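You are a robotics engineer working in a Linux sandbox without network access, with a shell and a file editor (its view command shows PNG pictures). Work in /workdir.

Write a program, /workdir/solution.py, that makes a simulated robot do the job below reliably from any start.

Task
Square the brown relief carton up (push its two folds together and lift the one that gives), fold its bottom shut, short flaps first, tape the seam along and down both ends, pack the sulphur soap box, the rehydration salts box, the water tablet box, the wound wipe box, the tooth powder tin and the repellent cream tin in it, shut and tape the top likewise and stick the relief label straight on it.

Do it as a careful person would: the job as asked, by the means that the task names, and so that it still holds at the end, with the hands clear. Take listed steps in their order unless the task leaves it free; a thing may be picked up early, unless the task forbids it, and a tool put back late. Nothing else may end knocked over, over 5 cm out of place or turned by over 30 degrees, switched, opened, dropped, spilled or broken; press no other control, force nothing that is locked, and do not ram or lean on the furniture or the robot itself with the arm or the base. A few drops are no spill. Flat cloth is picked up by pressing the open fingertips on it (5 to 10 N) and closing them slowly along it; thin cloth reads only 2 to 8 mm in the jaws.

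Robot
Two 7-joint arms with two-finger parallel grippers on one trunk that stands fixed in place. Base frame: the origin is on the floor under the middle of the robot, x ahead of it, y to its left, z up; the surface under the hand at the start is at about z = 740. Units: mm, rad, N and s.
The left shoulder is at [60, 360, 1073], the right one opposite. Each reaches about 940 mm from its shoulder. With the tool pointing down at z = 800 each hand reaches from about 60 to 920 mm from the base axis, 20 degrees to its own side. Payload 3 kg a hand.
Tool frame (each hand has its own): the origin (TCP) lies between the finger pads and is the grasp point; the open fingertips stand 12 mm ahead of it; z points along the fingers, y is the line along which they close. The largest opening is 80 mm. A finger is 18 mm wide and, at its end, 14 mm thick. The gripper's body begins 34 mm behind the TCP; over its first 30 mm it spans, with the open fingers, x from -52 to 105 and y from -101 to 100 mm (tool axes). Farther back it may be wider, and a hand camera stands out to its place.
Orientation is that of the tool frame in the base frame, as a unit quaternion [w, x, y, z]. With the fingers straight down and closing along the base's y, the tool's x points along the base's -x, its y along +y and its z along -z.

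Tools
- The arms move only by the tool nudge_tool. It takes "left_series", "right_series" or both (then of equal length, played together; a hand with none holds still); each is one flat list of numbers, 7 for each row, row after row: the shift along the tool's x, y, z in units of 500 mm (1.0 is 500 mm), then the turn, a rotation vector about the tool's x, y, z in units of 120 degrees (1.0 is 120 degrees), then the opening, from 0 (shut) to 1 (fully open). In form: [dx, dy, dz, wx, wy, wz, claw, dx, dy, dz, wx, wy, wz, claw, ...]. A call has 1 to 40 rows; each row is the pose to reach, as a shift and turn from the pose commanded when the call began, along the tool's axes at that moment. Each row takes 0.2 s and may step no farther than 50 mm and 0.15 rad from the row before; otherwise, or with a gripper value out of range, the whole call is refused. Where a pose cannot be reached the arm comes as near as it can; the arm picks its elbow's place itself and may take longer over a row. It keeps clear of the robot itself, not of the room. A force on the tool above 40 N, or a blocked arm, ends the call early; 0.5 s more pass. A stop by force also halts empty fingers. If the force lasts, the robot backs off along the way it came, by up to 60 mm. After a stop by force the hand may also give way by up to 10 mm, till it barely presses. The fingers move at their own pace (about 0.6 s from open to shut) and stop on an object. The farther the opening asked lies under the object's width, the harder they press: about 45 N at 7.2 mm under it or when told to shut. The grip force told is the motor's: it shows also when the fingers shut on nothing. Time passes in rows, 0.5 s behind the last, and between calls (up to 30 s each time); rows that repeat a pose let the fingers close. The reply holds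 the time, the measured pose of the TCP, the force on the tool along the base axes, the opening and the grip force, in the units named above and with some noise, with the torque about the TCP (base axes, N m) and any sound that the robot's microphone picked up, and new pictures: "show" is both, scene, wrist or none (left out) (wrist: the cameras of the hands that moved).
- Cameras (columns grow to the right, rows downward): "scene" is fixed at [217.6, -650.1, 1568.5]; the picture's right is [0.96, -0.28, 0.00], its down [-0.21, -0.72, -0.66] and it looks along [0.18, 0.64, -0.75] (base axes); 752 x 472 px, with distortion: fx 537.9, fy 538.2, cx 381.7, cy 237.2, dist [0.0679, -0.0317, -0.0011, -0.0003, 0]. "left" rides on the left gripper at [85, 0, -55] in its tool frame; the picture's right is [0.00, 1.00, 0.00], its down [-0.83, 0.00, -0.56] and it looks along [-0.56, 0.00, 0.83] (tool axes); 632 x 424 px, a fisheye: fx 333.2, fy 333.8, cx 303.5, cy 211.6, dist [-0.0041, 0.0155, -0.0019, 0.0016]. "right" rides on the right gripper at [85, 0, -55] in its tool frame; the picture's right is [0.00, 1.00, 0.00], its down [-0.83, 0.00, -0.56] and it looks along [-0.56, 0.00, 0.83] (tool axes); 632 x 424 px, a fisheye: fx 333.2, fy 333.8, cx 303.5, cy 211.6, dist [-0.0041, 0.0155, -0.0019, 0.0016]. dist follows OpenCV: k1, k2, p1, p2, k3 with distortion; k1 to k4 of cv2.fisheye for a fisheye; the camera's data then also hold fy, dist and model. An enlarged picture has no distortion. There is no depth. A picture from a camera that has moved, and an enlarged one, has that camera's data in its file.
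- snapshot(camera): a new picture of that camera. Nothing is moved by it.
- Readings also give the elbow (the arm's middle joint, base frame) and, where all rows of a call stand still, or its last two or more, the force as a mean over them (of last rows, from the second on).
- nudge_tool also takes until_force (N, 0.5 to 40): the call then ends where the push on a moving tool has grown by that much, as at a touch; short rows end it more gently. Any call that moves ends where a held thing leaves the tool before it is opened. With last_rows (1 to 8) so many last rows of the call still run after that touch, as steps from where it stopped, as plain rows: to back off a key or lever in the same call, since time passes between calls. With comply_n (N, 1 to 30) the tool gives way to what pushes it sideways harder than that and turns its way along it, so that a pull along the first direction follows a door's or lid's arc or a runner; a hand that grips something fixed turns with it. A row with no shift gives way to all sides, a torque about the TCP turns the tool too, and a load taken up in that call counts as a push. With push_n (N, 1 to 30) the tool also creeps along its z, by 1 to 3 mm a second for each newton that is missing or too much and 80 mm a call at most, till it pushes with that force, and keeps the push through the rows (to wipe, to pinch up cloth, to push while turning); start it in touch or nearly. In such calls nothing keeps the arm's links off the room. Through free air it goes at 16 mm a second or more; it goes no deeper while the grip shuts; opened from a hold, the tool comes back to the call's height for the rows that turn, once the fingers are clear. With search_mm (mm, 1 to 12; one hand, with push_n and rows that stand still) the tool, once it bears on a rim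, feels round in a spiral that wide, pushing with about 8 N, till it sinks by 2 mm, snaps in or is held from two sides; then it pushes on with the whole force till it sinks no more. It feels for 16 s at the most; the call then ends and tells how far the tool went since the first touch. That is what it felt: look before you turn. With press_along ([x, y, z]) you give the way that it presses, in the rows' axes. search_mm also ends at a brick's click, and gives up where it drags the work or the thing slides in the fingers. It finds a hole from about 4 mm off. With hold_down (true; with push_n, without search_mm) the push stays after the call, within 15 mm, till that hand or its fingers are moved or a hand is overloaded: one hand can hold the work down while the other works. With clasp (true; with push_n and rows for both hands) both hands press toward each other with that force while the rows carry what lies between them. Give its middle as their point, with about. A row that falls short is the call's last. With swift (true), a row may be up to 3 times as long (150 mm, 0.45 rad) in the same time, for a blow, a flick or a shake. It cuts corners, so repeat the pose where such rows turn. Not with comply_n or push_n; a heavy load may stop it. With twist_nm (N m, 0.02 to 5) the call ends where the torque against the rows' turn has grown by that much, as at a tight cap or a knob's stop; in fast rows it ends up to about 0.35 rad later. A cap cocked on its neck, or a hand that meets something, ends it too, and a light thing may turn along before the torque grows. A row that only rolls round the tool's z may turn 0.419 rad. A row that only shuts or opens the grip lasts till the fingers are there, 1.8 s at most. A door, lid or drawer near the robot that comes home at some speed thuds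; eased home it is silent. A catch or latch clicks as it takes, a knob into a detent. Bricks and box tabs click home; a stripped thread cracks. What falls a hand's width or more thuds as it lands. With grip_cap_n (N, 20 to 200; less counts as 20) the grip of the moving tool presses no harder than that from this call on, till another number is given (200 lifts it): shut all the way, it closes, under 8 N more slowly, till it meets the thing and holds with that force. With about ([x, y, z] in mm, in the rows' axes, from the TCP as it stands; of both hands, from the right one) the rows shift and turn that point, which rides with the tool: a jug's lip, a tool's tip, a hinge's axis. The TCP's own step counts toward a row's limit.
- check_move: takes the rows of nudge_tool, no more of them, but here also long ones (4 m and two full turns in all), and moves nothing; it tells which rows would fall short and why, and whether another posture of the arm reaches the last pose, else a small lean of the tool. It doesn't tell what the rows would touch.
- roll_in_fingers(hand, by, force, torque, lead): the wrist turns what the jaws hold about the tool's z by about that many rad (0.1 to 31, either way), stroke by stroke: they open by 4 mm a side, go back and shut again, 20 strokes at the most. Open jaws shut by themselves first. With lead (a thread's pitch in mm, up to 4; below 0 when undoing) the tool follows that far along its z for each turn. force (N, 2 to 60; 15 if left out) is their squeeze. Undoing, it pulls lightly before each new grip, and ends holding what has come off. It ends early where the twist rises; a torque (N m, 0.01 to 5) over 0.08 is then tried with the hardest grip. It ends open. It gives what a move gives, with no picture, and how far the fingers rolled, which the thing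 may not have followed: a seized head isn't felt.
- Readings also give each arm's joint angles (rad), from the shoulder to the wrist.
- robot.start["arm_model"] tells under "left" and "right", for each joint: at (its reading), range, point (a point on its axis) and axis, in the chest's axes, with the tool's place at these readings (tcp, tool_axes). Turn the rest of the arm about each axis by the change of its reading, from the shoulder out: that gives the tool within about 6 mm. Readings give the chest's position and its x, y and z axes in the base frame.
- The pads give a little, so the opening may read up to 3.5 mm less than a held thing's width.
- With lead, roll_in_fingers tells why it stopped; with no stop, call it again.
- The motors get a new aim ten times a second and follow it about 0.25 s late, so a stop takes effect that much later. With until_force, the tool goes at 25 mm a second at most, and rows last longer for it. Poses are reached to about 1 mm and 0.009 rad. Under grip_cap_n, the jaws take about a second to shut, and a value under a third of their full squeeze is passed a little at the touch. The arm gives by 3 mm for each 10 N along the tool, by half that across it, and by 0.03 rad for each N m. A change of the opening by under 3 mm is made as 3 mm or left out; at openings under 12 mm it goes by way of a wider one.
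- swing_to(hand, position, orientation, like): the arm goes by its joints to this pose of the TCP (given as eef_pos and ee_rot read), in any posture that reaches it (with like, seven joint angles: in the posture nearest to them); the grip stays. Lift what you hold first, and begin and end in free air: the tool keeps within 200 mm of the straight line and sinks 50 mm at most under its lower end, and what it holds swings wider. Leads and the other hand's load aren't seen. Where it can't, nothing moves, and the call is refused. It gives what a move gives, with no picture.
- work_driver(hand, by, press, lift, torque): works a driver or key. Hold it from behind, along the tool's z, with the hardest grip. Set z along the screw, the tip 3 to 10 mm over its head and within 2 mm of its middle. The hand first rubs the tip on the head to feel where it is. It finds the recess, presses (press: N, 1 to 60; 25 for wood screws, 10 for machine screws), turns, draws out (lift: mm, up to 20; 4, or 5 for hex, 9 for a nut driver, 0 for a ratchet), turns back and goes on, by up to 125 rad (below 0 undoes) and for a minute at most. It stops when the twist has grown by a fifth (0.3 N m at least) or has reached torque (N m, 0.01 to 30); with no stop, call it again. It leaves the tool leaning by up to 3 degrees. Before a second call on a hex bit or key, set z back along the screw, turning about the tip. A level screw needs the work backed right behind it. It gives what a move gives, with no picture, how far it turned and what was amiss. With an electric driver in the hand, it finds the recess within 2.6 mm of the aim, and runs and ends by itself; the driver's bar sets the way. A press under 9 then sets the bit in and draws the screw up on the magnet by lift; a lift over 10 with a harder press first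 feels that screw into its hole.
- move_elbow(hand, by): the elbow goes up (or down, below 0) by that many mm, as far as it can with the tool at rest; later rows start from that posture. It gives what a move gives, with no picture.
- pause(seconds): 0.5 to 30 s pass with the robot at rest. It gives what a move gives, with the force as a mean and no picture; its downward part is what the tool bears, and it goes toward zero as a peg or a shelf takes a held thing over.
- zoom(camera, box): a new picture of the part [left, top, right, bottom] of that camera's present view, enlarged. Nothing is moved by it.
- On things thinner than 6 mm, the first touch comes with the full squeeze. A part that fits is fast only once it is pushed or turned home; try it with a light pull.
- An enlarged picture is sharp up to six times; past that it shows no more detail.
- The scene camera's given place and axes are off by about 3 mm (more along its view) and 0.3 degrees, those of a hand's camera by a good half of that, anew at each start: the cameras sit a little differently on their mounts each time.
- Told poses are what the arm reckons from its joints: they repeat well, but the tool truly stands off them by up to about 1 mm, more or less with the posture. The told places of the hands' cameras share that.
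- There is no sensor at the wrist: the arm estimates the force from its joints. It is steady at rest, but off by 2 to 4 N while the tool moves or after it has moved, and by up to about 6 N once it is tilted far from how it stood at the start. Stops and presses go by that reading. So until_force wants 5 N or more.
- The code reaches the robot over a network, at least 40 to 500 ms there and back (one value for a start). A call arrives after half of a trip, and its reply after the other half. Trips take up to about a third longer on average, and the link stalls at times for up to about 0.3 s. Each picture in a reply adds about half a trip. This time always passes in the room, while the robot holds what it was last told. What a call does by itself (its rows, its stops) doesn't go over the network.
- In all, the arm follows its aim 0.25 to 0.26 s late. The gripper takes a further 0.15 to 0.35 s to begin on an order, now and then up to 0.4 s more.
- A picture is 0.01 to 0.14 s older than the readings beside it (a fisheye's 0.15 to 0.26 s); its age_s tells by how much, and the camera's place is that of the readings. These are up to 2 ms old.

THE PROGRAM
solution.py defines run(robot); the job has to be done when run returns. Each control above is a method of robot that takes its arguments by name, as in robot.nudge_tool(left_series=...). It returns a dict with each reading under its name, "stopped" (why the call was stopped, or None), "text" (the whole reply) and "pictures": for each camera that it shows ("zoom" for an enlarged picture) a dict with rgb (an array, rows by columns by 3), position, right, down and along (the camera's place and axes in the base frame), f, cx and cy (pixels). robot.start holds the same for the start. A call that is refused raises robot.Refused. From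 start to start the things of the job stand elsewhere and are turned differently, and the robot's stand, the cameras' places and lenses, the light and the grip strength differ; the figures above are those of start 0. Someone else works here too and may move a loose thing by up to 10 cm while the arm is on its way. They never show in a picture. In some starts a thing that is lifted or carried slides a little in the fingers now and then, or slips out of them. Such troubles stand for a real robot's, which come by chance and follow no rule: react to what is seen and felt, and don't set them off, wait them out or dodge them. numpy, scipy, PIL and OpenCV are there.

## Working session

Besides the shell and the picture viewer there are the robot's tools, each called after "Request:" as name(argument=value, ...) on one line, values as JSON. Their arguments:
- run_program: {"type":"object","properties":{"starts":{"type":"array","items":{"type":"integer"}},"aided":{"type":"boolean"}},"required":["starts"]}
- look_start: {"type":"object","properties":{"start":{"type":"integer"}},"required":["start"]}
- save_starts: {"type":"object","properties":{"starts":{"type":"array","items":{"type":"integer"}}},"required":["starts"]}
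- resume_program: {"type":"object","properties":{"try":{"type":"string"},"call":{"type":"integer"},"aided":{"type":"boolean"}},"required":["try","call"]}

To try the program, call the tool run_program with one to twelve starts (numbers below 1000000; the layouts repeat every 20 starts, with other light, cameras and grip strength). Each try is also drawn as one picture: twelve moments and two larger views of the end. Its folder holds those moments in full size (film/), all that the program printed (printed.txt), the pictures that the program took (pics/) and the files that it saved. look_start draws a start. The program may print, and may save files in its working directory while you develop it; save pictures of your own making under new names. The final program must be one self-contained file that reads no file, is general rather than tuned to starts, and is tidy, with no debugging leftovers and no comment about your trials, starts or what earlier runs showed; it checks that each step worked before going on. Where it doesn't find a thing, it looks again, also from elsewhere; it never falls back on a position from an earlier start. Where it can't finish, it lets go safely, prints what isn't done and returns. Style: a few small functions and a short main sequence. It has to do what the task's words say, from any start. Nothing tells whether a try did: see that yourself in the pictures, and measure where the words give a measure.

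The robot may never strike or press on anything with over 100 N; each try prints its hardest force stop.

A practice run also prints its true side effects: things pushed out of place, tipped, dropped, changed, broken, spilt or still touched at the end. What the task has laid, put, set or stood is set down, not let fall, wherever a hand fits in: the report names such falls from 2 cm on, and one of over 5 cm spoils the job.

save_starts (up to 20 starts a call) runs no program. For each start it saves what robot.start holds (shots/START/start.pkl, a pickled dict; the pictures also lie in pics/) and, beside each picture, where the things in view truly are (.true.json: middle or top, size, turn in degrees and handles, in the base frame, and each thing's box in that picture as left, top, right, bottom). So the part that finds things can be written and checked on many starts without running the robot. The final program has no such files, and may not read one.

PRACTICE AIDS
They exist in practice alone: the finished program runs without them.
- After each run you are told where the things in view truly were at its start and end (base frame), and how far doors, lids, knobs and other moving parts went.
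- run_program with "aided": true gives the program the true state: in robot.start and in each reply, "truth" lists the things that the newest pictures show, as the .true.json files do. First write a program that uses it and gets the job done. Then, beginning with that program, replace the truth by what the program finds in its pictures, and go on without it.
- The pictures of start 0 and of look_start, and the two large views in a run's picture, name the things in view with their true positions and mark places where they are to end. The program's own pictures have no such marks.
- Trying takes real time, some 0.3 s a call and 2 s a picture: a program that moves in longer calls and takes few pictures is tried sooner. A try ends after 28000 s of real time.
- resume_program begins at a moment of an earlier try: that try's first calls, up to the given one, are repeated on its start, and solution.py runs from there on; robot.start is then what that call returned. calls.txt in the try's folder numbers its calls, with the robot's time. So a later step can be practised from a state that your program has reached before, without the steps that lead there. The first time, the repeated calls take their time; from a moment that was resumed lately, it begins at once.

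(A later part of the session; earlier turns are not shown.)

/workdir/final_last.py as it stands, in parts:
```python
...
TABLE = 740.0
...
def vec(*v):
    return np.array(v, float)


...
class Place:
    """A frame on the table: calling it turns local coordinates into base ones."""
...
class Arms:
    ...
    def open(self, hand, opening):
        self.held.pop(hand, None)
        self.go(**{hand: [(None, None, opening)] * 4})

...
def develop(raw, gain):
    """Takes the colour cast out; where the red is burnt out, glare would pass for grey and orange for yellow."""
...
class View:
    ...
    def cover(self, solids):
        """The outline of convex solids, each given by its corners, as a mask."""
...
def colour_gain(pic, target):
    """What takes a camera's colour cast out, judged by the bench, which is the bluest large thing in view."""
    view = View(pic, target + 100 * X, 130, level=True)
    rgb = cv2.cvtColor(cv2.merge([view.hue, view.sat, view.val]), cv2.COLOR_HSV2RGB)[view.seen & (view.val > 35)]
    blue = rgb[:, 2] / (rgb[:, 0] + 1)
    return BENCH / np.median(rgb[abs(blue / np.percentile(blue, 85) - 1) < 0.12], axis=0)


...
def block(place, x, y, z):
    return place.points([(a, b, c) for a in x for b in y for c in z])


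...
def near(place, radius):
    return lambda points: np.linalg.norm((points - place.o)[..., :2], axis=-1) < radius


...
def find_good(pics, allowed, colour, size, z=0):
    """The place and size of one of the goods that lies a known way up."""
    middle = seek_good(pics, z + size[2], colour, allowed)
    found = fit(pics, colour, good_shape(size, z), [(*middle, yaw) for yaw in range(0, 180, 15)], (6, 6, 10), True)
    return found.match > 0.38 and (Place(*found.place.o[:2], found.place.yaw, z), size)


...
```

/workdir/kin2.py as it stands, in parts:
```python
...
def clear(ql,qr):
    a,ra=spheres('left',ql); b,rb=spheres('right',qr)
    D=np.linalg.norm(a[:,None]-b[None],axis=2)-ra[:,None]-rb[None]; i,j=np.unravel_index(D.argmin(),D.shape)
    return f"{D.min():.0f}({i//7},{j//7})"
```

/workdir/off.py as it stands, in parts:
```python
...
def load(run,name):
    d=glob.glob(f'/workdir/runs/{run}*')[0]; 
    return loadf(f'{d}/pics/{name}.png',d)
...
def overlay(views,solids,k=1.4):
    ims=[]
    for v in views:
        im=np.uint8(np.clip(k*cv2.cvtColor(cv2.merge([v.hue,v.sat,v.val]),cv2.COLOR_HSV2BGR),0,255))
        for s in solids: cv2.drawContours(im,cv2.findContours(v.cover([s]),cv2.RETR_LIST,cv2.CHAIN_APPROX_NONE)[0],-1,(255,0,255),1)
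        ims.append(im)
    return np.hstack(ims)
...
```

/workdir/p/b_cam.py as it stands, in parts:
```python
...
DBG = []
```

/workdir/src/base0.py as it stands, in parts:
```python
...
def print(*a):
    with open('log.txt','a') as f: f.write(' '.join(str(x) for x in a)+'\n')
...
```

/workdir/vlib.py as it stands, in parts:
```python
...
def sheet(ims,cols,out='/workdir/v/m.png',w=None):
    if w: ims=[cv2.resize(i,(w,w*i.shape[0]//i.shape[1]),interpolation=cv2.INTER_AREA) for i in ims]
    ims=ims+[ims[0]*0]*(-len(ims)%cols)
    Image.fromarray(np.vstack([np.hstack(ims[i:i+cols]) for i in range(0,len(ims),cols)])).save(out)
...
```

View /workdir/runs/165_start1003/film.png

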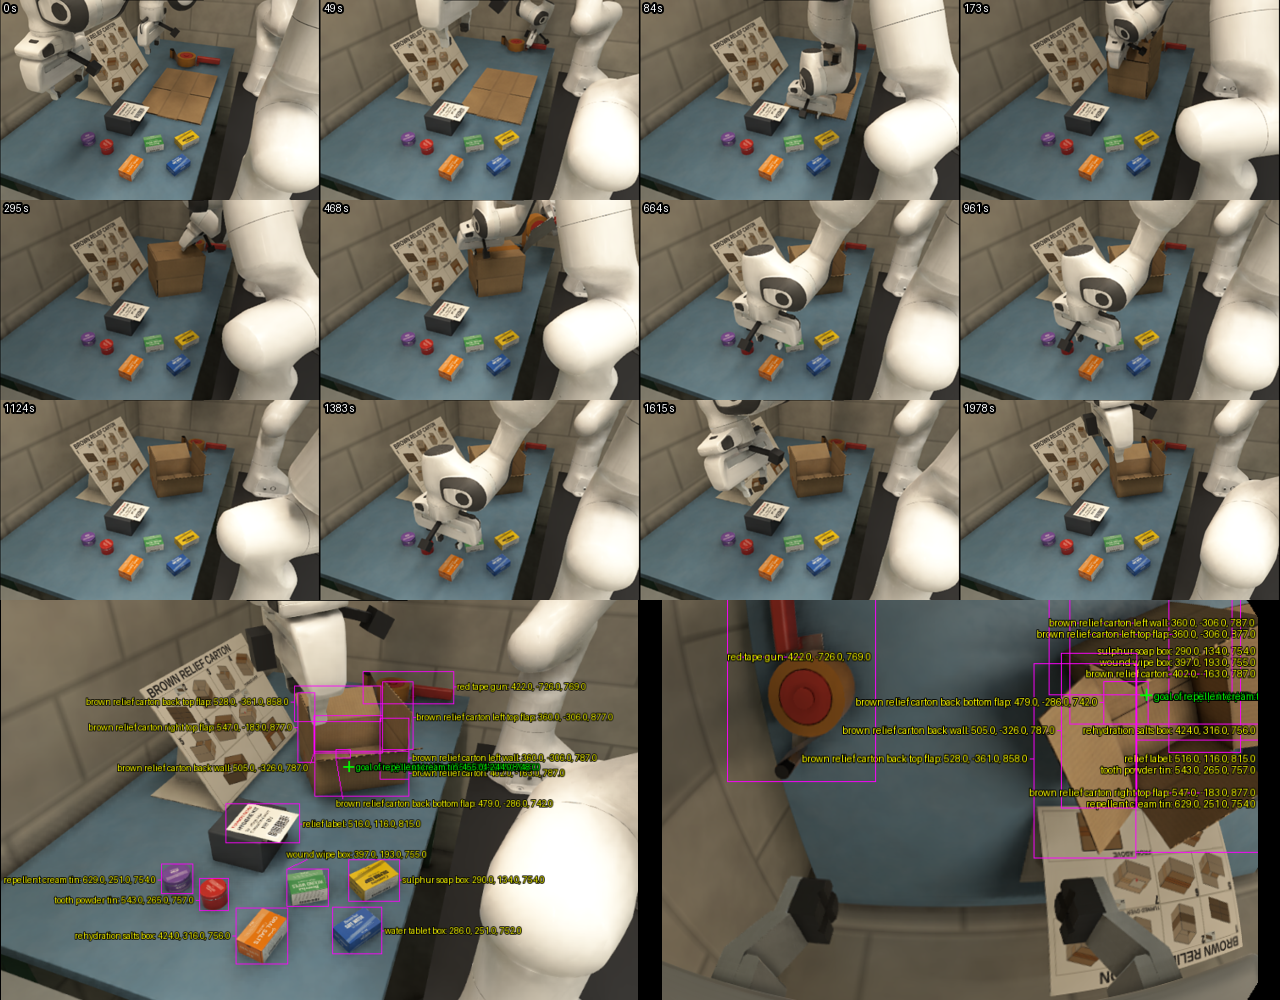

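```bash
cd /workdir && cat p/c_things.py
```

```text
# ---------------------------------------------------------------- the things and their shapes

LONG, WIDE = 111.0, 97.0        # half the carton's outer length and width
FLAP = 95.0
RIM, UPTURNED = 94.0, 186.5     # height of the upper creases, upright and bottom up
FLOOR = 8.0
SPLAYED = -62, 0, -62, 0        # the flaps' angles during the packing
SEAM = 33                       # the seam's heading at which the right arm can tape it

GOODS = {"sulphur soap box": ("yellow", (78, 48, 28)), "rehydration salts box": ("orange", (72, 48, 32)),
         "water tablet box": ("blue", (70, 42, 24)), "wound wipe box": ("green", (66, 50, 30)),
         "tooth powder tin": ("red", (46, 46, 34)), "repellent cream tin": ("purple", (50, 50, 28))}

# the tape gun's side plate and the middle of its handle, from the middle of the roll
PLATE = [(-79, 14, -28), (-79, -40, -28), (107, -72, -28), (116, -58, -28), (21, 18, -28)]
HANDLE = vec(-123.5, -27.5, 0)


def flat_shape(place):
    """The flat carton; its place is the middle of the long wall that lies underneath."""
    return [block(place, (-141, 141), (-301, 111), (0, 12))]


def tube_shape(place, corner):
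    """The opened carton on that wall, with the angle that the next wall makes with the bench."""
    return [place.points([(x, y - s * cos(corner), 1 + s * sin(corner))
                          for x in (-141, 141) for y in (-LONG, LONG) for s in (0, 2 * WIDE - 1)])]


def box_shape(crease):
    """The standing carton with its shear and the angles of the left, near, right and far flap."""
    def shape(place, shear, *flaps):
        solids = [block(Place(0, 0, 0), (-LONG, LONG), (-WIDE, WIDE), (0, crease))]
        for side, phi in zip((0, 90, 180, 270), np.clip(flaps, -120, 90)):
            a, b = (WIDE, LONG) if side % 180 else (LONG, WIDE)
            solids.append(Place(0, 0, side).points([(x, b - s * sin(phi), crease + s * cos(phi) + 2)
                                                    for x in (3 - a, a - 3) for s in (0, FLAP - 2)]))
        return [place.points(c - TABLE * Z + np.outer(c[:, 1], X) * sin(shear)) for c in solids]
    return shape


def gun_shape(place):
    """The red parts of the tape gun: handle and hub."""
    return [block(place, (-153, -26), (-32, -7), (17, 42)), disc(place.moved(34, 8), 37, (56,))]


def gun_parts(gun, view):
    """Masks of the red and the brown that a gun shows in a view; its frame is at the middle of the roll."""
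    side = gun.local(view.eye)[2]
    hub = view.cover([disc(gun, 37, (np.copysign(25, side),))]) * (abs(side) > 25)
    red = hub | view.cover([block(gun, (-187, -60), (-38.5, -16.5), (-17, 17))])
    clear = 1 - view.cover([gun.points(PLATE)]) * (side < -28)
    tape = gun.points([(x, y, z) for x, y in ((40, 33), (115, -52)) for z in (-24, 24)])
    return red * clear, view.cover([disc(gun, 52, (-25, 25)), tape]) * (1 - red) * clear


def label_shape(z):
    return lambda place: [block(place, (-55, 55), (-45.5, 45.5), (z,))]


def good_shape(size, base=0):
    """A box, an upright tin or a tin on its side, at a height above the bench."""
    def shape(place, z=base):
        z = max(z, 0)
        if l == w:
            return [disc(place, l / 2, (z, z + h))]
        if l == h:
            return [place.points([(l / 2 * cos(t), y, z + h / 2 * (1 + sin(t)))
                                  for t in range(0, 360, 20) for y in (-w / 2, w / 2)])]
        return [block(place, (-l / 2, l / 2), (-w / 2, w / 2), (z, z + h))]

    l, w, h = size
    return shape


def near(place, radius):
    return lambda points: np.linalg.norm((points - place.o)[..., :2], axis=-1) < radius


def alike(a, b, distance, turn):
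    return near(a, distance)(b.o) and abs(wrap(a.yaw - b.yaw)) < turn


def find_flat(pics, allowed):
    middle = seek(pics, 5, lambda view: spread(view.has("card"), 280), allowed)
    guesses = [(*Place(*middle, yaw)(0, 95, 0)[:2], yaw) for yaw in range(-60, 61, 15)]
    found = fit(pics, "card", flat_shape, guesses, (20, 20, 8))
    return found.match > 0.85 and found.place


def find_gun(pics, allowed):
    hub = seek(pics, 56, lambda view: spread(view.has("red"), 70), allowed)
    guesses = [(*Place(*hub, yaw)(-34, -8, 0)[:2], yaw) for yaw in range(-180, 180, 10)]
    found = fit(pics, "red", gun_shape, guesses, (8, 8, 5))
    return found.match > 0.75 and found.place


def misfit(views, scores, v):
    gun = Place(*v)
    sunk = max(0, TABLE - 5 - gun.points(PLATE)[:, 2].min())
    return 100 * sunk - sum(cv2.sumElems(score * mask)[0] for view, both in zip(views, scores)
                            for score, mask in zip(both, gun_parts(gun, view)))


def same_handle(gun):
    """Other poses of the gun that have the handle in the same place."""
    for way, roll in product((1, -1), range(0, 360, 90)):
        yaw, pitch = gun.yaw + 90 * (1 - way), way * gun.pitch
        x, y, z = gun(*HANDLE) - Place(0, 0, yaw, 0, pitch, roll)(*HANDLE)
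        yield x, y, yaw, z, pitch, roll


def find_fallen(pics, allowed, seam):
    """The frame of a gun that lies any way up, and perhaps on something else; tape on the seam is not its roll."""
    def heat(view):
        red = view.has("red")
        return spread(view.has("roll") & (view.cover(seam) == 0) | red, 100) * np.sqrt(spread(red, 280))

    def best_of(starts):
        return min((descend(loss, [start], (15, 15, 8, 15, 10, 20)) for start in starts), key=loss)

    middles = [vec(*seek(pics, z + 20, heat, allowed), z) for z in (30, 55, 130, 220)]
    views = [View(pic, middles[2] + TABLE * Z, 330, 300) for pic in pics]
    sharp = [(2 * view.score("red"), (view.score("roll") + np.float32(view.has("card")) / 4) * (1 - view.cover(seam)))
             for view in views]
    soft = [[cv2.GaussianBlur(np.maximum(score, 0), (0, 0), 3) - 0.3 for score in both] for both in sharp]
    loss = partial(misfit, views, sharp)
    best = best_of(min(((x + off * sin(yaw), y - off * cos(yaw), yaw, z, pitch, roll) for x, y, z in middles
                        for yaw in range(0, 360, 12) for off in (-20, 0, 20)), key=partial(misfit, views, soft))
                   for roll, pitch in ((0, 0), (90, -7), (135, 0), (180, 0), (225, 0), (270, -22), (270, 35)))
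    best = best_of([best, *same_handle(Place(*best))])
    DBG.append((views,best,-loss(best)/len(views)/views[0].scale**2))
    return -loss(best) > 300 * len(views) and Place(*best)


def find_label(pics, allowed):
    """The white label on top of its black feeder."""
    middle = seek(pics, 75, lambda view: spread(view.has("white"), 90) * spread(view.has("black"), 150), allowed)
    label, _, match, _ = fit(pics, "white", label_shape(75), [(*middle, yaw) for yaw in range(-40, 41, 10)], (8, 8, 5))
    return match > 0.7 and label


def seek_good(pics, z, colour, allowed):
    return seek(pics, z, lambda view: spread(view.has(colour) + 0.2 * view.has("white"), 48), allowed)


def find_good(pics, allowed, colour, size, z=0):
    """The place and size of one of the goods that lies a known way up."""
    middle = seek_good(pics, z + size[2], colour, allowed)
    found = fit(pics, colour, good_shape(size, z), [(*middle, yaw) for yaw in range(0, 180, 15)], (6, 6, 10), True)
    return found.match > 0.38 and (Place(*found.place.o[:2], found.place.yaw, z), size)


def find_stray(pics, allowed, colour, size):
    """The same for one that may lie any way up, and on something else."""
    l, w, h = size
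    middles = {z: seek_good(pics, z + h, colour, allowed) for z in (0, 30, 75)}
    guesses = [(*middle, yaw, z) for z, middle in middles.items() for yaw in range(0, 180, 15)]
    found, size = max(((fit(pics, colour, good_shape(size), guesses, (6, 6, 10, 8), True), size)
                       for size in {(l, w, h), (l, h, w), (w, h, l)}), key=lambda option: option[0].area)
    z = found.rest[0] if found.rest[0] > 7 else 0
    return found.match > 0.38 and (Place(*found.place.o[:2], found.place.yaw, z), size)


def survey(arms, hand, place):
    """Pictures of a place, from one side after another."""
    for turn, tilts, distance in ((0, (5, 30), 400), (-50, (18, 30), 450), (45, (18, 30), 500)):
        tilt = np.interp(reach(hand, place.o), (350, 700), tilts)
        arms.travel(hand, camera_pose(place.o, azimuth(hand, place.o) + turn, tilt, distance), ANY)
        yield arms.look(hand)[0]


def search(arms, hand, place, find, *what):
    for pic in survey(arms, hand, place):
        found = find([pic], near(place, 220), *what)
        if found:
            return found
    raise Trouble("a thing was nowhere to be seen")


def view_pose(box, hand):
    return camera_pose(box(0, 0, 110), -55 if hand == "left" else 90, 38, 520)


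def look_round(arms, poses):
    """Pictures from a high pose of each hand; an arm that has tied itself up gets its elbow back on top."""
    arms.go(slack=ANY, **{h: [arms.raised(h, 350), poses[h]] for h in SIDE})
    for h in "right", "left":
        if abs(arms.now[h + "_joint angles"][2]) > 0.6 or gap(arms.aim[h], poses[h]) > 14:
            arms.travel(h, poses[h], ANY)
    return arms.look(*SIDE)


def carton_views(arms, box):
    return look_round(arms, {h: view_pose(box, h) for h in SIDE})


def find_tube(arms, flat):
    """The place of the opened carton while it lies on its wall, and the angle at its corner."""
    guesses = [(*flat(dx, dy, 0)[:2], flat.yaw, 85) for dx in (-50, 0, 50) for dy in range(-160, 41, 20)]
    tube, (corner,), match, _ = fit(carton_views(arms, flat.moved(0, -70)), "card", tube_shape, guesses, (15, 15, 5, 8))
    check(match > 0.85, "the opened carton does not lie as it should")
    return tube, corner


def find_box(arms, bench, flaps, box=None, pics=None):
    """Measures the place of the standing carton and the angles of its flaps, beginning with those expected."""
    box = box or bench.box
    guesses = [(*box(dx, dy, 0)[:2], box.yaw + turn, 0, *flaps)
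               for dx in (-50, 0, 50) for dy in (-50, 0, 50) for turn in range(-30, 31, 15)]
    pics = pics or carton_views(arms, box)
    found = fit(pics, "card", box_shape(bench.crease), guesses, (15, 15, 6, 4, 15, 15, 15, 15))
    check(found.match > 0.7, "the carton does not stand as it should")
    bench.box, bench.flaps = found.place, found.rest[1:]


# ---------------------------------------------------------------- the bench

def hand_points(pose):
    """Points on the underside of a hand."""
    p, R, opening = pose
    fingers = [(x, s * (opening / 2 + t), z) for x in (-9, 9) for s in (-1, 1)
               for z, t in ((12, 0), (12, 14), (-10, 18), (-34, 26))]
    body = [(x, y, -34) for x in (-31, 31) for y in np.linspace(-101, 101, 9)]
    camera = [(x, y, z) for x, z in ((65, -34), (105, -34), (-52, -44)) for y in (-25, 25)]
    return p + np.array(fingers + body + camera) @ R.T


def wrist_points(hand, pose):
    """Points round the wrist, which stands out toward the shoulder."""
    p, R, _ = pose
    ring = np.array([(120 * cos(t), 120 * sin(t), -147) for t in range(0, 360, 20)])
    return p - 88 * vec(*unit(p[:2] - SHOULDER[hand]), 0) + ring @ R.T


def open_carton(place):
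    """The blocks that the carton takes with its flaps."""
    return [(place, (226, 360, 145)), (place, (226, 200, 190))]


def room(points, blocks):
    """Least distance of the points from blocks (place, size) that stand on the bench."""
    return min(((abs(place.local(points)) - vec(*size) * [.5, .5, 1]).max(1)).min() for place, size in blocks)


class Bench:
    """Where everything was last seen, and the places chosen to work at."""

    def __init__(self, arms):
        self.gun_home = self.box = self.crease = self.flaps = None
        self.packed, self.failed = [], []
        pics = calibrate(arms, {"left": vec(430, 160, TABLE), "right": vec(430, -490, TABLE)})
        self.find_edges(pics)
        pics += arms.look_from(left=camera_pose(vec(self.front + 300, self.left - 150, TABLE), 0, 24, 560),
                               right=camera_pose(vec(self.front + 300, self.left - 720, TABLE), 0, 24, 560))
        self.find_things(arms, pics[::2], pics[1::2])
        self.choose_places(pics[1::2])

    def find_edges(self, pics):
        views = plan(pics)
        blue = cv2.erode(np.uint8(sum(view.has("bench") for view in views) > 0), np.ones((5, 5))) > 0
        low, high = np.percentile(views[0].points[blue], (0.2, 99.8), axis=0)
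        self.front, self.right, self.left = low[0] - 6, low[1] - 6, high[1] + 6

    def holds(self, points):
        x, y = points[..., 0], points[..., 1]
        return (x > self.front + 10) & (x < self.front + 480) & (y > self.right) & (y < self.left)

    def find_things(self, arms, left, right):
        def beside(low, high):
            return lambda p: self.holds(p) & (self.flat.local(p)[..., 1] > low) & (self.flat.local(p)[..., 1] < high)

        middle = Place(self.front + 200, (self.left + self.right) / 2, 0)
        self.flat = find_flat(left + right, self.holds) or search(arms, "right", middle, find_flat)
        self.gun = find_gun(right, beside(-900, -300)) or search(arms, "right", self.flat.moved(0, -420), find_gun)
        self.label = find_label(left, beside(115, 450)) or search(arms, "left", self.flat.moved(90, 200), find_label)
        self.feeder = [(self.label.moved(28), (120, 118, 76)), (self.label, (110, 91, 76))]
        self.goods = {name: find_good(left, lambda p: beside(115, 900)(p) & ~near(self.label, 70)(p), *look)
                      or search(arms, "left", self.label.moved(-60, 150), find_good, *look)
                      for name, look in GOODS.items()}

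    def blocks(self, but=None):
        return self.feeder + [good for name, good in self.goods.items() if name != but]

    def taken(self):
        """The room that the carton takes, flat, while it is opened and standing."""
        return [(place.moved(0, -95), (290, 480, 30)) for place in (self.flat, self.opening)] + [
            *open_carton(self.spot), (Place(*self.spot.o[:2], 0), (300, 300, 30))]

    def choose_places(self, pics):
        self.opening = Place(max(self.front + 115, 390), self.label.o[1] - 170, 0)
        while room(np.vstack([hand_points(self.opening.tips((0, 133, 1), down(-90), 45)),
                              block(self.opening, (-141, 141), (110,), (0,))]), self.blocks()) < 15:
            self.opening = self.opening.moved(0, -5)
        leaflet = np.vstack([v.points[cv2.erode(np.uint8(v.seen & (v.sat < 0.2) & (v.val > 70)), np.ones((4, 4))) > 0]
                             for v in plan(pics)] + [vec(999, self.label.o[1] - 170, 0)])
        x, y, _ = leaflet.T
        self.back = x[(x > self.front + 330) & (abs(y - self.label.o[1] + 170) < 60)].min()
        self.spot = max((Place(self.front + dx, self.label.o[1] - dy, SEAM)
                         for dx in range(110, 290, 10) for dy in range(150, 380, 10)), key=self.worth)
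        self.park = Place(self.front + 200, max(min(self.opening.o[1] - 510, self.spot.o[1] - 480), self.right + 75), 0)

    def worth(self, box):
        """How well a place suits the work on the standing carton."""
        feeder = np.vstack([block(p, (-l / 2, l / 2), (-w / 2, w / 2), (0,)) for p, (l, w, _) in self.feeder])
        tail = box(-380, 0, 0)
        margins = (770 - reach("left", box.o), reach("right", box.o) - 380, 705 - reach("right", box(106, -207, 0)),
                   reach("right", tail) - 100, reach("right", tail - vec(53, 53, 0)) - 95, tail[0] - 90,
                   room(feeder, [(box, (250, 390, 99)), (box.moved(190), (140, 110, 99))]),
                   room(hand_points(gun_grip(self.gun, 0, 60)), [(box, (2 * LONG, 2 * WIDE, RIM))]),
                   self.back - 195 - box.o[0], box.o[0] - self.front - 120, box.o[1] - self.right - 555)
        goods = room(np.array([place.o for place, _ in self.goods.values()]), [(box, (226, 366, 99))])
        return 3 * min(*margins, 0) + min(*margins, 30) + min(goods, 70) / 2
```

```bash
cd /workdir && cat p/b_cam.py; sed -n 300,345p runs/165_start1003/calls.txt | cut -c1-150; ls runs/165_start1003/pics | sed -n 60,140p | tr '\n' ' '
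```

```text
# ---------------------------------------------------------------- cameras

BENCH = vec(60, 74, 82)
# hue, its tolerance, the least saturation and the least value
COLOURS = {"bench": (199, 15, 0.1, 30), "card": (31, 12, 0.3, 18), "red": (1, 12, 0.25, 30),
           "yellow": (54, 13, 0.3, 30), "orange": (23, 7, 0.4, 55), "blue": (226, 12, 0.28, 30),
           "green": (115, 40, 0.2, 30), "purple": (278, 35, 0.2, 30), "roll": (27, 12, 0.62, 20)}
Fit = namedtuple("Fit", "place rest match area")


def develop(raw, gain):
    """Takes the colour cast out; where the red is burnt out, glare would pass for grey and orange for yellow."""
    r, g, b = cv2.split(np.int16(raw))
    glare, orange = (r > 249) & (b > 200), (r > 249) & (g < 245) & (abs(g - b - 105) < 27)
    rgb = np.float32(raw * gain)
    rgb[glare] = np.maximum(rgb[glare], 160)
    rgb[orange, 0] = rgb[orange] @ (0, 2.6, -1.6)
    return cv2.GaussianBlur(rgb, (0, 0), 0.7)


def camera_pose(target, yaw, tilt, distance):
    """Hand pose whose camera has the target clear of the fingers; tilt 0 looks straight down."""
    R = rot(Z, yaw) @ rot(Y, 24 - tilt) @ down(0)
    return target - R @ (vec(85, 0, -55) + distance * vec(-sin(24), 0, cos(24))), R, 80


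def project(pic, points):
    """Pixels of base points in a hand camera's picture."""
    c = (points - pic["position"]) @ pic["axes"].T
    r = np.hypot(c[..., :1], c[..., 1:2]) + 1e-9
    t = np.arctan2(r, c[..., 2:])
    xy = c[..., :2] / r * t * np.polyval([*pic["dist"][::-1], 1], t * t)
    return xy * [pic["f"], pic["fy"]] + [pic["cx"], pic["cy"]]


def sample(pic, points):
    """Hue, saturation and value that a picture shows at an array of base points."""
    u, v = np.float32(project(pic, points)).transpose(2, 0, 1)
    return cv2.split(cv2.cvtColor(cv2.remap(pic["rgb"], u, v, cv2.INTER_LINEAR), cv2.COLOR_RGB2HSV))


class View:
    """The part of a picture around a point, cast on a plane that is level or faces the camera."""

    def __init__(self, pic, centre, half, n=320, level=False):
        self.eye, self.centre, self.n, self.scale = pic["position"], centre, n, n / 2 / half
        self.normal = Z if level else unit(centre - self.eye)
        ex = unit(np.cross(Y, self.normal))
        self.axes = np.array([ex, np.cross(self.normal, ex)])
        self.points = centre + (np.mgrid[:n, :n].T - n / 2) / self.scale @ self.axes
        self.hue, self.sat, self.val = sample(pic, self.points)
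        u, v = project(pic, self.points).transpose(2, 0, 1)
        past_fingers = (v < pic["cy"] + 68) | (abs(u - pic["cx"]) < 1.3 * pic["opening"])
        self.seen = (self.val > 0) & past_fingers & (v < pic["cy"] + 170)

    def has(self, colour):
        if colour == "white":
            return self.seen & (self.sat < 0.22) & (self.val > 1.3 * self.light())
        if colour == "black":
            return self.seen & (self.sat < 0.3) & (self.val < 0.8 * self.light()) & ~self.has("bench")
        hue, within, sat, val = COLOURS[colour]
        return self.seen & (abs(wrap(self.hue - hue)) < within) & (self.sat > sat) & (self.val > val)

    def light(self):
        """The brightness of the bench nearby."""
        bench, size = np.float32(self.has("bench")), (int(250 * self.scale),) * 2
        return (cv2.blur(self.val * bench, size) + 1) / (cv2.blur(bench, size) + 1 / BENCH[2])

    def score(self, colour, glossy=False):
        """Positive where the colour is, negative where it surely is not."""
        own = self.has(colour) | glossy & self.seen & (self.val > 150) & ~self.has("card")
        return cv2.GaussianBlur(np.float32(np.select([own, self.has("bench"), self.seen], [1, -1, -0.25])), (0, 0), 1)

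    def cover(self, solids):
        """The outline of convex solids, each given by its corners, as a mask."""
        mask = np.zeros((self.n, self.n), np.uint8)
        for corners in solids:
            ray = corners - self.eye
            hit = self.eye + ray * ((self.centre - self.eye) @ self.normal / (ray @ self.normal))[:, None]
            pixels = (hit - self.centre) @ self.axes.T * self.scale + self.n / 2
            cv2.fillConvexPoly(mask, cv2.convexHull(np.int32(np.clip(pixels, -9e3, 9e3) * 16)), 1, shift=4)
        return mask


def colour_gain(pic, target):
    """What takes a camera's colour cast out, judged by the bench, which is the bluest large thing in view."""
    view = View(pic, target + 100 * X, 130, level=True)
    rgb = cv2.cvtColor(cv2.merge([view.hue, view.sat, view.val]), cv2.COLOR_HSV2RGB)[view.seen & (view.val > 35)]
    blue = rgb[:, 2] / (rgb[:, 0] + 1)
    return BENCH / np.median(rgb[abs(blue / np.percentile(blue, 85) - 1) < 0.12], axis=0)


def calibrate(arms, targets, height=490):
    """Turns each camera half round on the spot; how the picture shifts tells how it is off its told aim."""
    def turned(yaws):
        return {h: [camera_pose(targets[h], -s * yaw, 0, height) for yaw in yaws] for h, s in HANDS}

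    def tint(pic, target, half):
        view = View(pic, target, half, 2 * half, level=True)
        return cv2.GaussianBlur(view.sat * np.minimum(view.val, 80) * cos(view.hue - 20), (0, 0), 1.5)

    for (h, _), pic in zip(HANDS, arms.look_from(**turned((0, 60, 120, 180)))):
        arms.gain[h] = colour_gain(pic, targets[h])
    backward = [arms.picture(h) for h, _ in HANDS]
    for (h, _), first, second in zip(HANDS, arms.look_from(**turned((120, 60, 0))), backward):
        match = cv2.matchTemplate(tint(second, targets[h], 180), tint(first, targets[h], 150), cv2.TM_CCOEFF_NORMED)
        _, best, _, at = cv2.minMaxLoc(match)
        short('  cal',h,round(best,3),vec(*at)-30,arms.gain[h].round(2))
        if best > 0.8:
            arms.squint[h] = first["axes"] @ np.cross(-Z, (vec(*at, 30) - 30) / 2 / height)
    return [arms.picture(h) for h, _ in HANDS]


def block(place, x, y, z):
    return place.points([(a, b, c) for a in x for b in y for c in z])


def disc(place, radius, z):
    return place.points([(radius * cos(t), radius * sin(t), c) for t in range(0, 360, 20) for c in z])


def share(pic, colour, corners):
    """How much of a patch shows a colour."""
    view = View(pic, corners.mean(0), 160)
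    return view.has(colour)[view.cover([corners]) > 0].mean()


def plan(pics, z=0):
    """Views of the whole work area at a height above the bench, 4 mm to a pixel."""
    return [View(pic, vec(550, -250, TABLE + z), 800, 400, level=True) for pic in pics]


def spread(mask, size):
    return cv2.blur(np.float32(mask), (size // 4, size // 4))


def seek(pics, z, heat, allowed):
    """The allowed x, y at a height where heat(view) is greatest."""
    views = plan(pics, z)
    points = views[0].points
    total = sum(heat(view) for view in views) * allowed(points)
    return points.reshape(-1, 3)[total.argmax(), :2]


def descend(loss, guesses, steps):
    v = np.array(min(guesses, key=loss), float)
    for size in (1, 0.5, 0.2):
        options = {"initial_simplex": np.vstack([v, v + size * np.diag(steps)]), "xatol": 0.2, "fatol": 5}
        v = minimize(loss, v, method="Nelder-Mead", options=options).x
    return v


def fit(pics, colour, shape, guesses, steps, glossy=False):
    """Moves shape(place, *rest) till its outline suits the pictures best; the match runs from 0 to 1."""
    def masks(v):
        solids = shape(Place(*v[:3]), *v[3:])
        return [view.cover(solids) for view in views]

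    def loss(v):
        return -sum(cv2.sumElems(score * mask)[0] for score, mask in zip(scores, masks(v)))

    corners = np.vstack([c for g in guesses for c in shape(Place(*g[:3]), *g[3:])])
    middle = (corners.min(0) + corners.max(0)) / 2
    views = [View(pic, middle, 1.2 * np.linalg.norm(corners - middle, axis=1).max() + 30) for pic in pics]
    scores = [view.score(colour, glossy) for view in views]
    v = descend(loss, guesses, steps)
    inside = np.concatenate([score[mask > 0] for score, mask in zip(scores, masks(v))])
    DBG.append((views, scores, shape(Place(*v[:3]), *v[3:])))
    match = (inside > 0).sum() / (1 + max((inside != 0).sum(), inside.size / 3))
    return Fit(Place(*v[:3]), v[3:], match, inside.sum() / views[0].scale ** 2)
DBG = []
300 713.1 s swing_to
301 714.6 s nudge_tool
302 715.4 s nudge_tool
303 717.0 s nudge_tool
304 720.0 s swing_to
305 721.4 s nudge_tool
306 722.2 s nudge_tool
307 723.1 s nudge_tool
308 725.3 s swing_to
309 726.1 s nudge_tool
310 727.0 s nudge_tool
311 727.9 s nudge_tool
312 731.2 s swing_to
313 732.0 s nudge_tool
314 732.9 s nudge_tool
315 734.4 s nudge_tool
316 738.6 s swing_to
317 740.0 s nudge_tool
318 740.9 s nudge_tool
319 742.5 s nudge_tool
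320 745.4 s swing_to
321 746.8 s nudge_tool
322 747.6 s nudge_tool
323 748.5 s nudge_tool
324 750.6 s swing_to
325 751.5 s nudge_tool
326 752.3 s nudge_tool
327 753.2 s nudge_tool
328 756.6 s swing_to
329 757.4 s nudge_tool
330 758.3 s nudge_tool
331 759.7 s nudge_tool
332 760.5 s nudge_tool
333 761.4 s nudge_tool
334 762.2 s swing_to
335 763.1 s nudge_tool
336 763.9 s nudge_tool
337 766.5 s swing_to
338 767.4 s nudge_tool
339 771.6 s nudge_tool
340 772.4 s nudge_tool
341 774.6 s swing_to
342 775.4 s nudge_tool
343 776.3 s nudge_tool
344 777.5 s nudge_tool
345 780.3 s swing_to
1026_left.png 1030_left.json 1030_left.png 1034_left.json 1034_left.png 1038_left.json 1038_left.png 1042_left.json 1042_left.png 1046_left.json 1046_left.png 1050_left.json 1050_left.png 1055_left.json 1055_left.png 1059_left.json 1059_left.png 105_left.json 105_left.png 105_right.json 105_right.png 1063_left.json 1063_left.png 1076_left.json 1076_left.png 1076_right.json 1076_right.png 1083_left.json 1083_left.png 1087_left.json 1087_left.png 1091_left.json 1091_left.png 1095_left.json 1095_left.png 1099_left.json 1099_left.png 1103_left.json 1103_left.png 1107_left.json 1107_left.png 1111_left.json 1111_left.png 1115_left.json 1115_left.png 1120_left.json 1120_left.png 1124_left.json 1124_left.png 1128_left.json 1128_left.png 112_left.json 112_left.png 112_right.json 112_right.png 1132_left.json 1132_left.png 1136_left.json 1136_left.png 1140_left.json 1140_left.png 1144_left.json 1144_left.png 1148_left.json 1148_left.png 1152_left.json 1152_left.png 1156_left.json 1156_left.png 1160_left.json 1160_left.png 1164_left.json 1164_left.png 1168_left.json 1168_left.png 1172_left.json 1172_left.png 1176_left.json 1176_left.png 123_right.json 123_right.png 
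```

```bash
cd /workdir && ls runs/165_start1003/pics | grep png | sort -n | sed -n 28,56p | tr '\n' ' '; cat mont.py; cat t_col.py | head -40; cat devlib.py | head -60
```

```text
123_right.png 126_right.png 130_right.png 134_right.png 139_right.png 149_right.png 153_right.png 157_right.png 161_left.png 161_right.png 175_left.png 175_right.png 186_right.png 188_right.png 192_right.png 196_right.png 201_right.png 204_right.png 207_right.png 237_left.png 237_right.png 241_right.png 255_left.png 255_right.png 264_left.png 264_right.png 271_left.png 271_right.png 278_left.png import sys,numpy as np
from PIL import Image,ImageDraw
def mont(files,out,cols=2,w=None):
    ims=[Image.open(f).convert('RGB') for f in files]
    if w: ims=[i.resize((w,int(i.height*w/i.width)),Image.LANCZOS) for i in ims]
    W=max(i.width for i in ims);H=max(i.height for i in ims)
    rows=(len(ims)+cols-1)//cols
    M=Image.new('RGB',(W*cols,H*rows))
    for k,(i,f) in enumerate(zip(ims,files)):
        d=ImageDraw.Draw(i); d.text((3,3),f.split('/')[-1],fill=(255,255,0))
        M.paste(i,(k%cols*W,k//cols*H))
    M.save(out)
if __name__=='__main__':
    import os
    if os.path.exists('/workdir/v/m.png'): os.remove('/workdir/v/m.png')
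    a=sys.argv[1:]; cols=int(a[0]); w=int(a[1]); mont(a[2:],'/workdir/v/m.png',cols,w or None)
import re,glob,sys
import numpy as np
import kin
rows=[]
for f in glob.glob('runs/1[01]*/log.txt')+glob.glob('runs/09*/log.txt'):
    L=open(f).read().split('\n')
    for i,l in enumerate(L):
        m=re.search(r' r\[(-?\d+),(-?\d+),(-?\d+)\] F\[[^\]]*\](?: w[\d.]+)? q(\[[^\]]*\])',l)
        if not m: continue
        p=np.array([int(m[k]) for k in (1,2,3)])
        if np.hypot(p[0]-60,p[1]-360)<345 and p[2]<1000:
            q=np.array(eval(m[4])); c,R,P,Ax=kin.fk('right',q)
            wr=p-207*R[:,2]; cam=p+R@[105,0,-50]; 
            d=lambda v: np.hypot(v[0]-60,v[1]-360)
            bad='meet' in L[i+1]
            rows.append((round(min(d(wr),999)),round(d(cam)),round(min(d(p+R@[0,s*101,-50]) for s in(1,-1))),p.tolist(),R[:,2].round(2).tolist(),bad,f.split('/')[1]))
for r in sorted(rows)[:30]: print(*r)
import numpy as np, json, cv2, sys, glob
from PIL import Image
exec(open('/workdir/src/base0.py').read().split('def run(')[0].replace("def print(*a):","def _p(*a):"))
def loadpic(f):
    f=f.replace('.png','')
    d=json.load(open(f+'.json')); d={k:(np.array(v) if isinstance(v,list) else v) for k,v in d.items()}
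    d['rgb']=np.array(Image.open(f+'.png').convert('RGB')); return d
def ortho(pic,o,ex,ey,nx,ny):
    g=np.stack(np.meshgrid(np.arange(nx),np.arange(ny)),-1).astype(float)
    P=A(o)+g[...,:1]*A(ex)+g[...,1:]*A(ey)
    uv=project(pic,P.reshape(-1,3)).reshape(ny,nx,2).astype(np.float32)
    return cv2.remap(pic['rgb'],uv[...,0],uv[...,1],cv2.INTER_LINEAR)
def ray(pic,u,v):
    x=(u-pic['cx'])/pic['f']; y=(v-pic['cy'])/pic.get('fy',pic['f'])
    if pic.get('model')=='fisheye':
        d=pic['dist']; td=np.hypot(x,y)+1e-9; t=td
        for _ in range(8): t=td/(1+t*t*(d[0]+t*t*(d[1]+t*t*(d[2]+t*t*d[3]))))
        c=A([x/td*np.sin(t),y/td*np.sin(t),np.cos(t)])
    elif 'dist' in pic:
        q=cv2.undistortPoints(A([[[x,y]]]),np.eye(3),pic['dist'])[0,0]; c=unit([*q,1])
    else: c=unit([x,y,1])
    return c[0]*pic['right']+c[1]*pic['down']+c[2]*pic['along']
def onz(pic,u,v,z):
    d=ray(pic,u,v); return pic['position']+d*(z-pic['position'][2])/d[2]
def tri(obs):
    M=np.zeros((3,3));r=np.zeros(3)
    for pic,u,v in obs:
        d=ray(pic,u,v); Q=np.eye(3)-np.outer(d,d); M+=Q; r+=Q@pic['position']
    return np.linalg.solve(M,r)
```

```bash
cd /workdir && ls runs/165_start1003/pics | grep png | sort -n | sed -n 56,76p | tr '\n' ' '; python3 mont.py 3 480 $(ls runs/165_start1003/pics | grep png | sort -n | sed -n 62,70p | sed 's#^#runs/165_start1003/pics/#'); cat vlib.py; cat t_wb.py | head -30
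```

```text
278_left.png 282_left.png 286_left.png 291_left.png 295_left.png 299_left.png 303_left.png 307_left.png 312_left.png 316_left.png 320_left.png 324_left.png 328_left.png 332_left.png 337_left.png 341_left.png 345_left.png 349_left.png 353_left.png 357_left.png 362_left.png import json,glob,os,time
from PIL import Image
for f in sorted(glob.glob('/workdir/p/[a-y]_*.py')): exec(open(f).read())
def oldbal(rgb):
    rgb=cv2.GaussianBlur(np.float32(rgb),(0,0),.7); hue,sat,val=cv2.split(cv2.cvtColor(rgb,cv2.COLOR_RGB2HSV))
    return rgb*np.float32(BENCH/np.median(rgb[(abs(hue-197)<22)&(sat>.1)&(val>35)],axis=0))
def loadpic(f,opening=80,gain=None):
    f=f.replace('.png','')
    d=json.load(open(f+'.json')); d={k:(np.array(v) if isinstance(v,list) else v) for k,v in d.items()}
    d['rgb']=np.array(Image.open(f+'.png').convert('RGB')); d['rgb']=oldbal(d['rgb']) if gain is None else cv2.GaussianBlur(np.float32(d['rgb']*gain),(0,0),.7); d['opening']=opening; d['axes']=np.array([d['right'],d['down'],d['along']]); return d
def pic_of(v): return np.uint8(np.clip(cv2.cvtColor(cv2.merge([v.hue,v.sat,v.val]),cv2.COLOR_HSV2RGB),0,255))
def overlay(v,solids=None,score=None):
    im=pic_of(v)
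    if score is not None: im=np.uint8(im*.6+np.dstack([np.clip(-score,0,1)*0,np.clip(score,0,1),np.clip(-score,0,1)*.5])*100)
    if solids is not None:
        c,_=cv2.findContours(v.cover(solids),cv2.RETR_LIST,cv2.CHAIN_APPROX_NONE); cv2.drawContours(im,c,-1,(255,0,255),1)
    return im
def sheet(ims,cols,out='/workdir/v/m.png',w=None):
    if w: ims=[cv2.resize(i,(w,w*i.shape[0]//i.shape[1]),interpolation=cv2.INTER_AREA) for i in ims]
    ims=ims+[ims[0]*0]*(-len(ims)%cols)
    Image.fromarray(np.vstack([np.hstack(ims[i:i+cols]) for i in range(0,len(ims),cols)])).save(out)
def sv(s):
    d=f'/workdir/runs/007_start{s}' if s<10 else f'/workdir/runs/034_start{s}'
    return loadpic(d+'/pics/002_left'),loadpic(d+'/pics/002_right')
from vlib import *
import sys
for run,cam in (('086_start1','right'),('086_start1','left'),('086_start2','right')):
    out=[]
    for f in sorted(glob.glob(f'runs/{run}/pics/*_{cam}.png'))[:16]:
        rgb=cv2.GaussianBlur(np.float32(Image.open(f).convert('RGB')),(0,0),.7)
        hue,sat,val=cv2.split(cv2.cvtColor(rgb,cv2.COLOR_RGB2HSV))
        m=(abs(hue-197)<22)&(sat>.1)&(val>35); b=np.median(rgb[m],axis=0)
        c=(abs(hue-36)<16)&(sat>.28)&(val>60)
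        out.append(f"{f[-13:-10].strip('/')} {b[0]/b[1]:.2f} {b[2]/b[1]:.2f} {b[1]:.0f} h{np.median(hue[c]):.0f}")
    print(run,cam,' | '.join(out))
```

View /workdir/v/m.png

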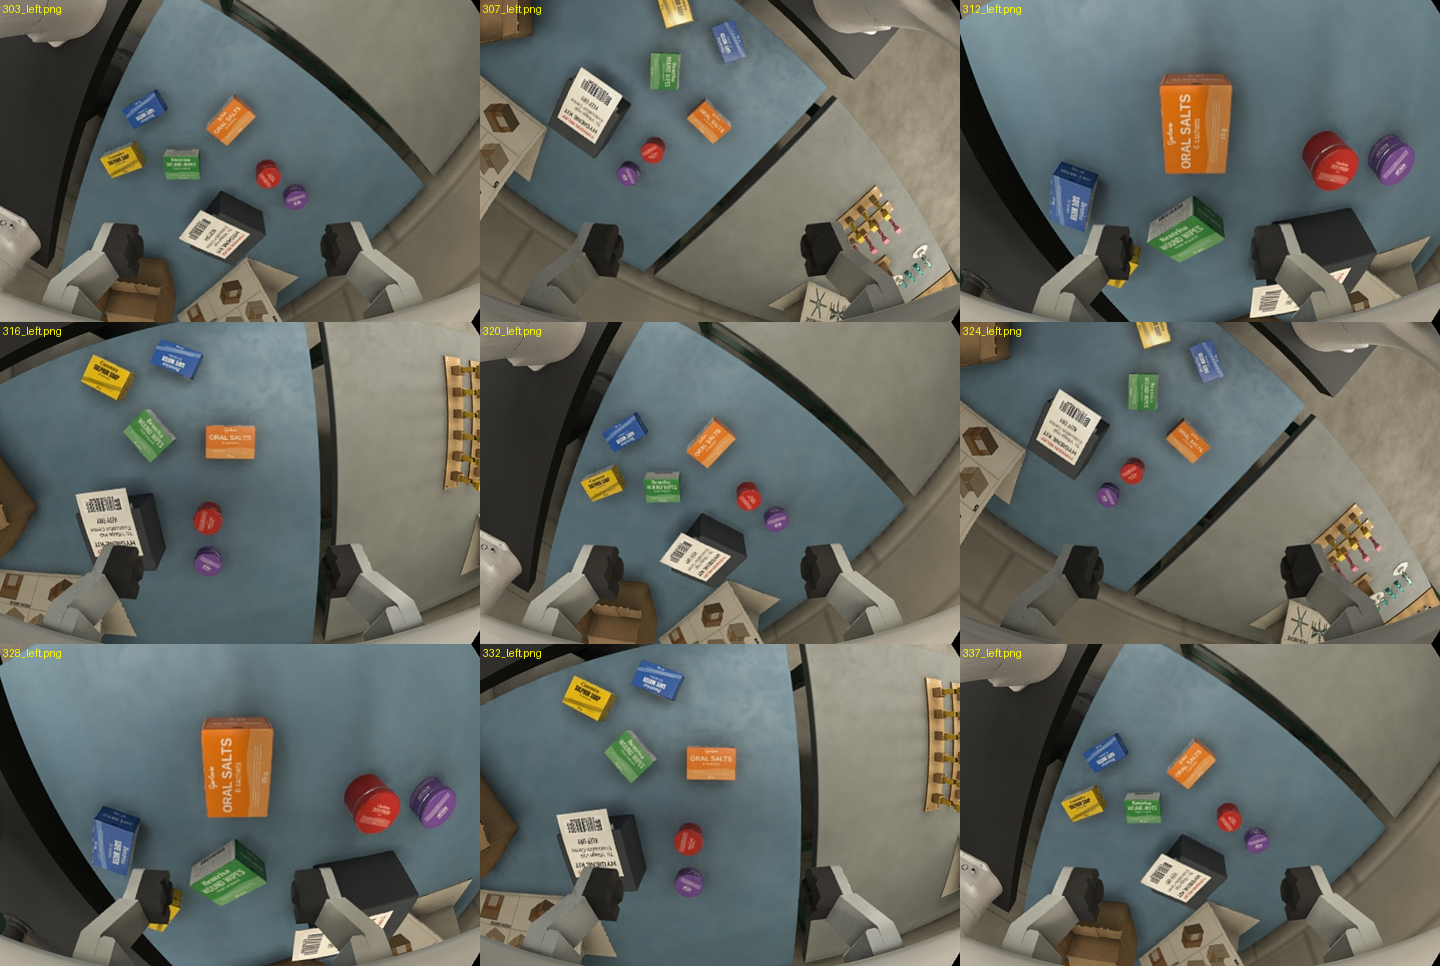

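```bash
cd /workdir && cat t_gain.py | head -30; grep -n "def picture" -A16 p/a_core.py; ls runs/165_start1003/pics | grep png | sort -n | head -6
```

```text
exec(open('off.py').read())
def raw(f):
    pic=json.load(open(f[:-4]+'.json')); rgb=np.array(Image.open(f).convert('RGB'))
    pic['position']=np.array(pic['position']); return dict(pic,axes=np.array([pic["right"], pic["down"], pic["along"]]),opening=80,rgb=cv2.GaussianBlur(np.float32(rgb),(0,0),.7))
def new_gain(pic,target,lo=.88,q=85):
    view = View(pic, target + 100 * X, 130, level=True)
    rgb = cv2.cvtColor(cv2.merge([view.hue, view.sat, view.val]), cv2.COLOR_HSV2RGB)[view.seen&(view.val>35)]
    blue = rgb[:, 2] / (rgb[:, 0] + 1)
    m=abs(blue/np.percentile(blue,q)-1)<1-lo
    return BENCH / np.median(rgb[m], axis=0), m.mean()
seen=set(); rows=[]
for d in sorted(glob.glob('runs/1[1-4]*_start*'))[::-1]:
    s=d.split('start')[1]
    if s in seen or not os.path.exists(d+'/pics/004_left.png'): continue
    seen.add(s)
    for h,y in (('left',160),('right',-490)):
        p=raw(f'{d}/pics/004_{h}.png'); t=vec(430,y,TABLE)
        if abs(p['position'][2]-1230)>30: continue
        g0=colour_gain(p,t); g1,m=new_gain(p,t)
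        rows.append((s,h,g0,g1,m))
print(len(rows))
d=np.array([np.r_[r[3][1]/r[2][1],(r[3]/r[3][1]/(r[2]/r[2][1]))[::2],r[4]] for r in rows])
print(np.nanpercentile(d,[0,5,50,95,100],axis=0).round(3))
for r,x in zip(rows,d):
    if not (abs(x[1:3]-1).max()<.03 and abs(x[0]-1)<.1): print(r[0],r[1],r[2].round(2),r[3].round(2),x.round(2))
294:    def picture(self, hand):
295-        pic = self.now["pictures"][hand]
296-        axes = np.array([pic["right"], pic["down"], pic["along"]])
297-        return dict(pic, axes=Rotation.from_rotvec(self.squint[hand]).as_matrix().T @ axes, opening=self.width(hand),
298-                    rgb=develop(pic["rgb"], self.gain[hand]))
299-
300-    def wait(self, seconds):
301-        self.now = self.robot.pause(seconds=seconds)
000_left.png
000_right.png
000_scene.png
004_left.png
004_right.png
008_left.png
```

```bash
cd /workdir && cat off.py; cat > t_o.py <<'EOF'
exec(open('off.py').read())
def raw(f,gain,opening=80):
    pic=json.load(open(f[:-4]+'.json')); rgb=np.array(Image.open(f).convert('RGB'))
    pic['position']=np.array(pic['position']); return dict(pic,axes=np.array([pic["right"], pic["down"], pic["along"]]),opening=opening,rgb=develop(rgb,gain),raw=rgb)
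d='runs/165_start1003/pics/'
g=colour_gain(raw(d+'004_left.png',1),vec(430,160,TABLE)); print(g)
was=Place(424,316,82)
ims=[]
for n in (312,328,316,320):
    p=raw(d+f'{n}_left.png',g,68)
    DBG.clear(); f=find_good([p],near(was,60),'orange',(72,48,32),0)
    views,scores,solids=DBG[-1]; v=views[0]
    m=v.cover([block(was,(-30,30),(-20,20),(32,))])>0
    print(n,f and (f[0].o,f[0].yaw),np.percentile(v.hue[m],[5,25,50,75,95]).round(1),np.percentile(v.sat[m],[5,50,95]).round(2),np.percentile(v.val[m],[5,50,95]).round(0))
    ims+= [overlay(v,solids),overlay(v,solids,scores[0])]
sheet(ims,4)
EOF
python3 t_o.py
```

```text
"""offline: the program's code plus loaders for a run's pictures"""
import glob,json,pickle,time,sys
exec(''.join(open(f).read() for f in sorted(glob.glob('/workdir/p/[a-y]_*.py'))))
def short(*a): print(*a)
from PIL import Image
def load(run,name):
    d=glob.glob(f'/workdir/runs/{run}*')[0]; 
    return loadf(f'{d}/pics/{name}.png',d)
def loadf(f,d):
    pic=json.load(open(f[:-4]+'.json')); pic['rgb']=np.array(Image.open(f).convert('RGB')); h=f[:-4].split('_')[-1]
    sq=pickle.load(open(d+'/bench.pkl','rb'))[0]
    axes=np.array([pic["right"], pic["down"], pic["along"]]); pic['position']=np.array(pic['position'])
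    return dict(pic, axes=Rotation.from_rotvec(sq[h]).as_matrix().T @ axes, opening=80,rgb=develop(pic["rgb"], sq['gain'][h]))
def overlay(views,solids,k=1.4):
    ims=[]
    for v in views:
        im=np.uint8(np.clip(k*cv2.cvtColor(cv2.merge([v.hue,v.sat,v.val]),cv2.COLOR_HSV2BGR),0,255))
        for s in solids: cv2.drawContours(im,cv2.findContours(v.cover([s]),cv2.RETR_LIST,cv2.CHAIN_APPROX_NONE)[0],-1,(255,0,255),1)
        ims.append(im)
    return np.hstack(ims)
CASES=[('106_start7',(175,179,183),(700,-220)),('106_start7',(304,308,312),(640,-350)),('100_start5',(86,90,95),(560,-600)),('100_start7',(172,176,180),(330,-790)),('100_start10',(391,396,400),(700,-290))]
import os
def last3(run,n):
    d=glob.glob(f'/workdir/runs/{run}*')[0]; return sorted(glob.glob(d+'/pics/*_right.png'))
def loadu(d,name):
    """a picture of an unaided run: gain and squint from its own first pictures"""
    h=name.split('_')[-1]
    def raw(n):
        pic=json.load(open(f'{d}/pics/{n}.json')); rgb=np.array(Image.open(f'{d}/pics/{n}.png').convert('RGB'))
        pic['position']=np.array(pic['position']); return dict(pic,axes=np.array([pic["right"], pic["down"], pic["along"]]),opening=80,rgb=np.float32(rgb))
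    f=sorted(glob.glob(f'{d}/pics/*_{h}.png'))[1].split('/')[-1][:-4]
    g=colour_gain(raw(f),vec(430,160 if h=='left' else -490,TABLE)); p=raw(name)
    return dict(p,rgb=develop(p['rgb'],g))
[0.62894031 0.68756616 0.72520273]
312 False [30.  30.5 31.1 32.1 33.7] [0.39 0.77 0.94] [111. 121. 135.]Traceback (most recent call last):
  File "/workdir/t_o.py", line 15, in <module>
    ims+= [overlay(v,solids),overlay(v,solids,scores[0])]
           ~~~~~~~^^^^^^^^^^
  File "<string>", line 16, in overlay
TypeError: 'View' object is not iterable
```

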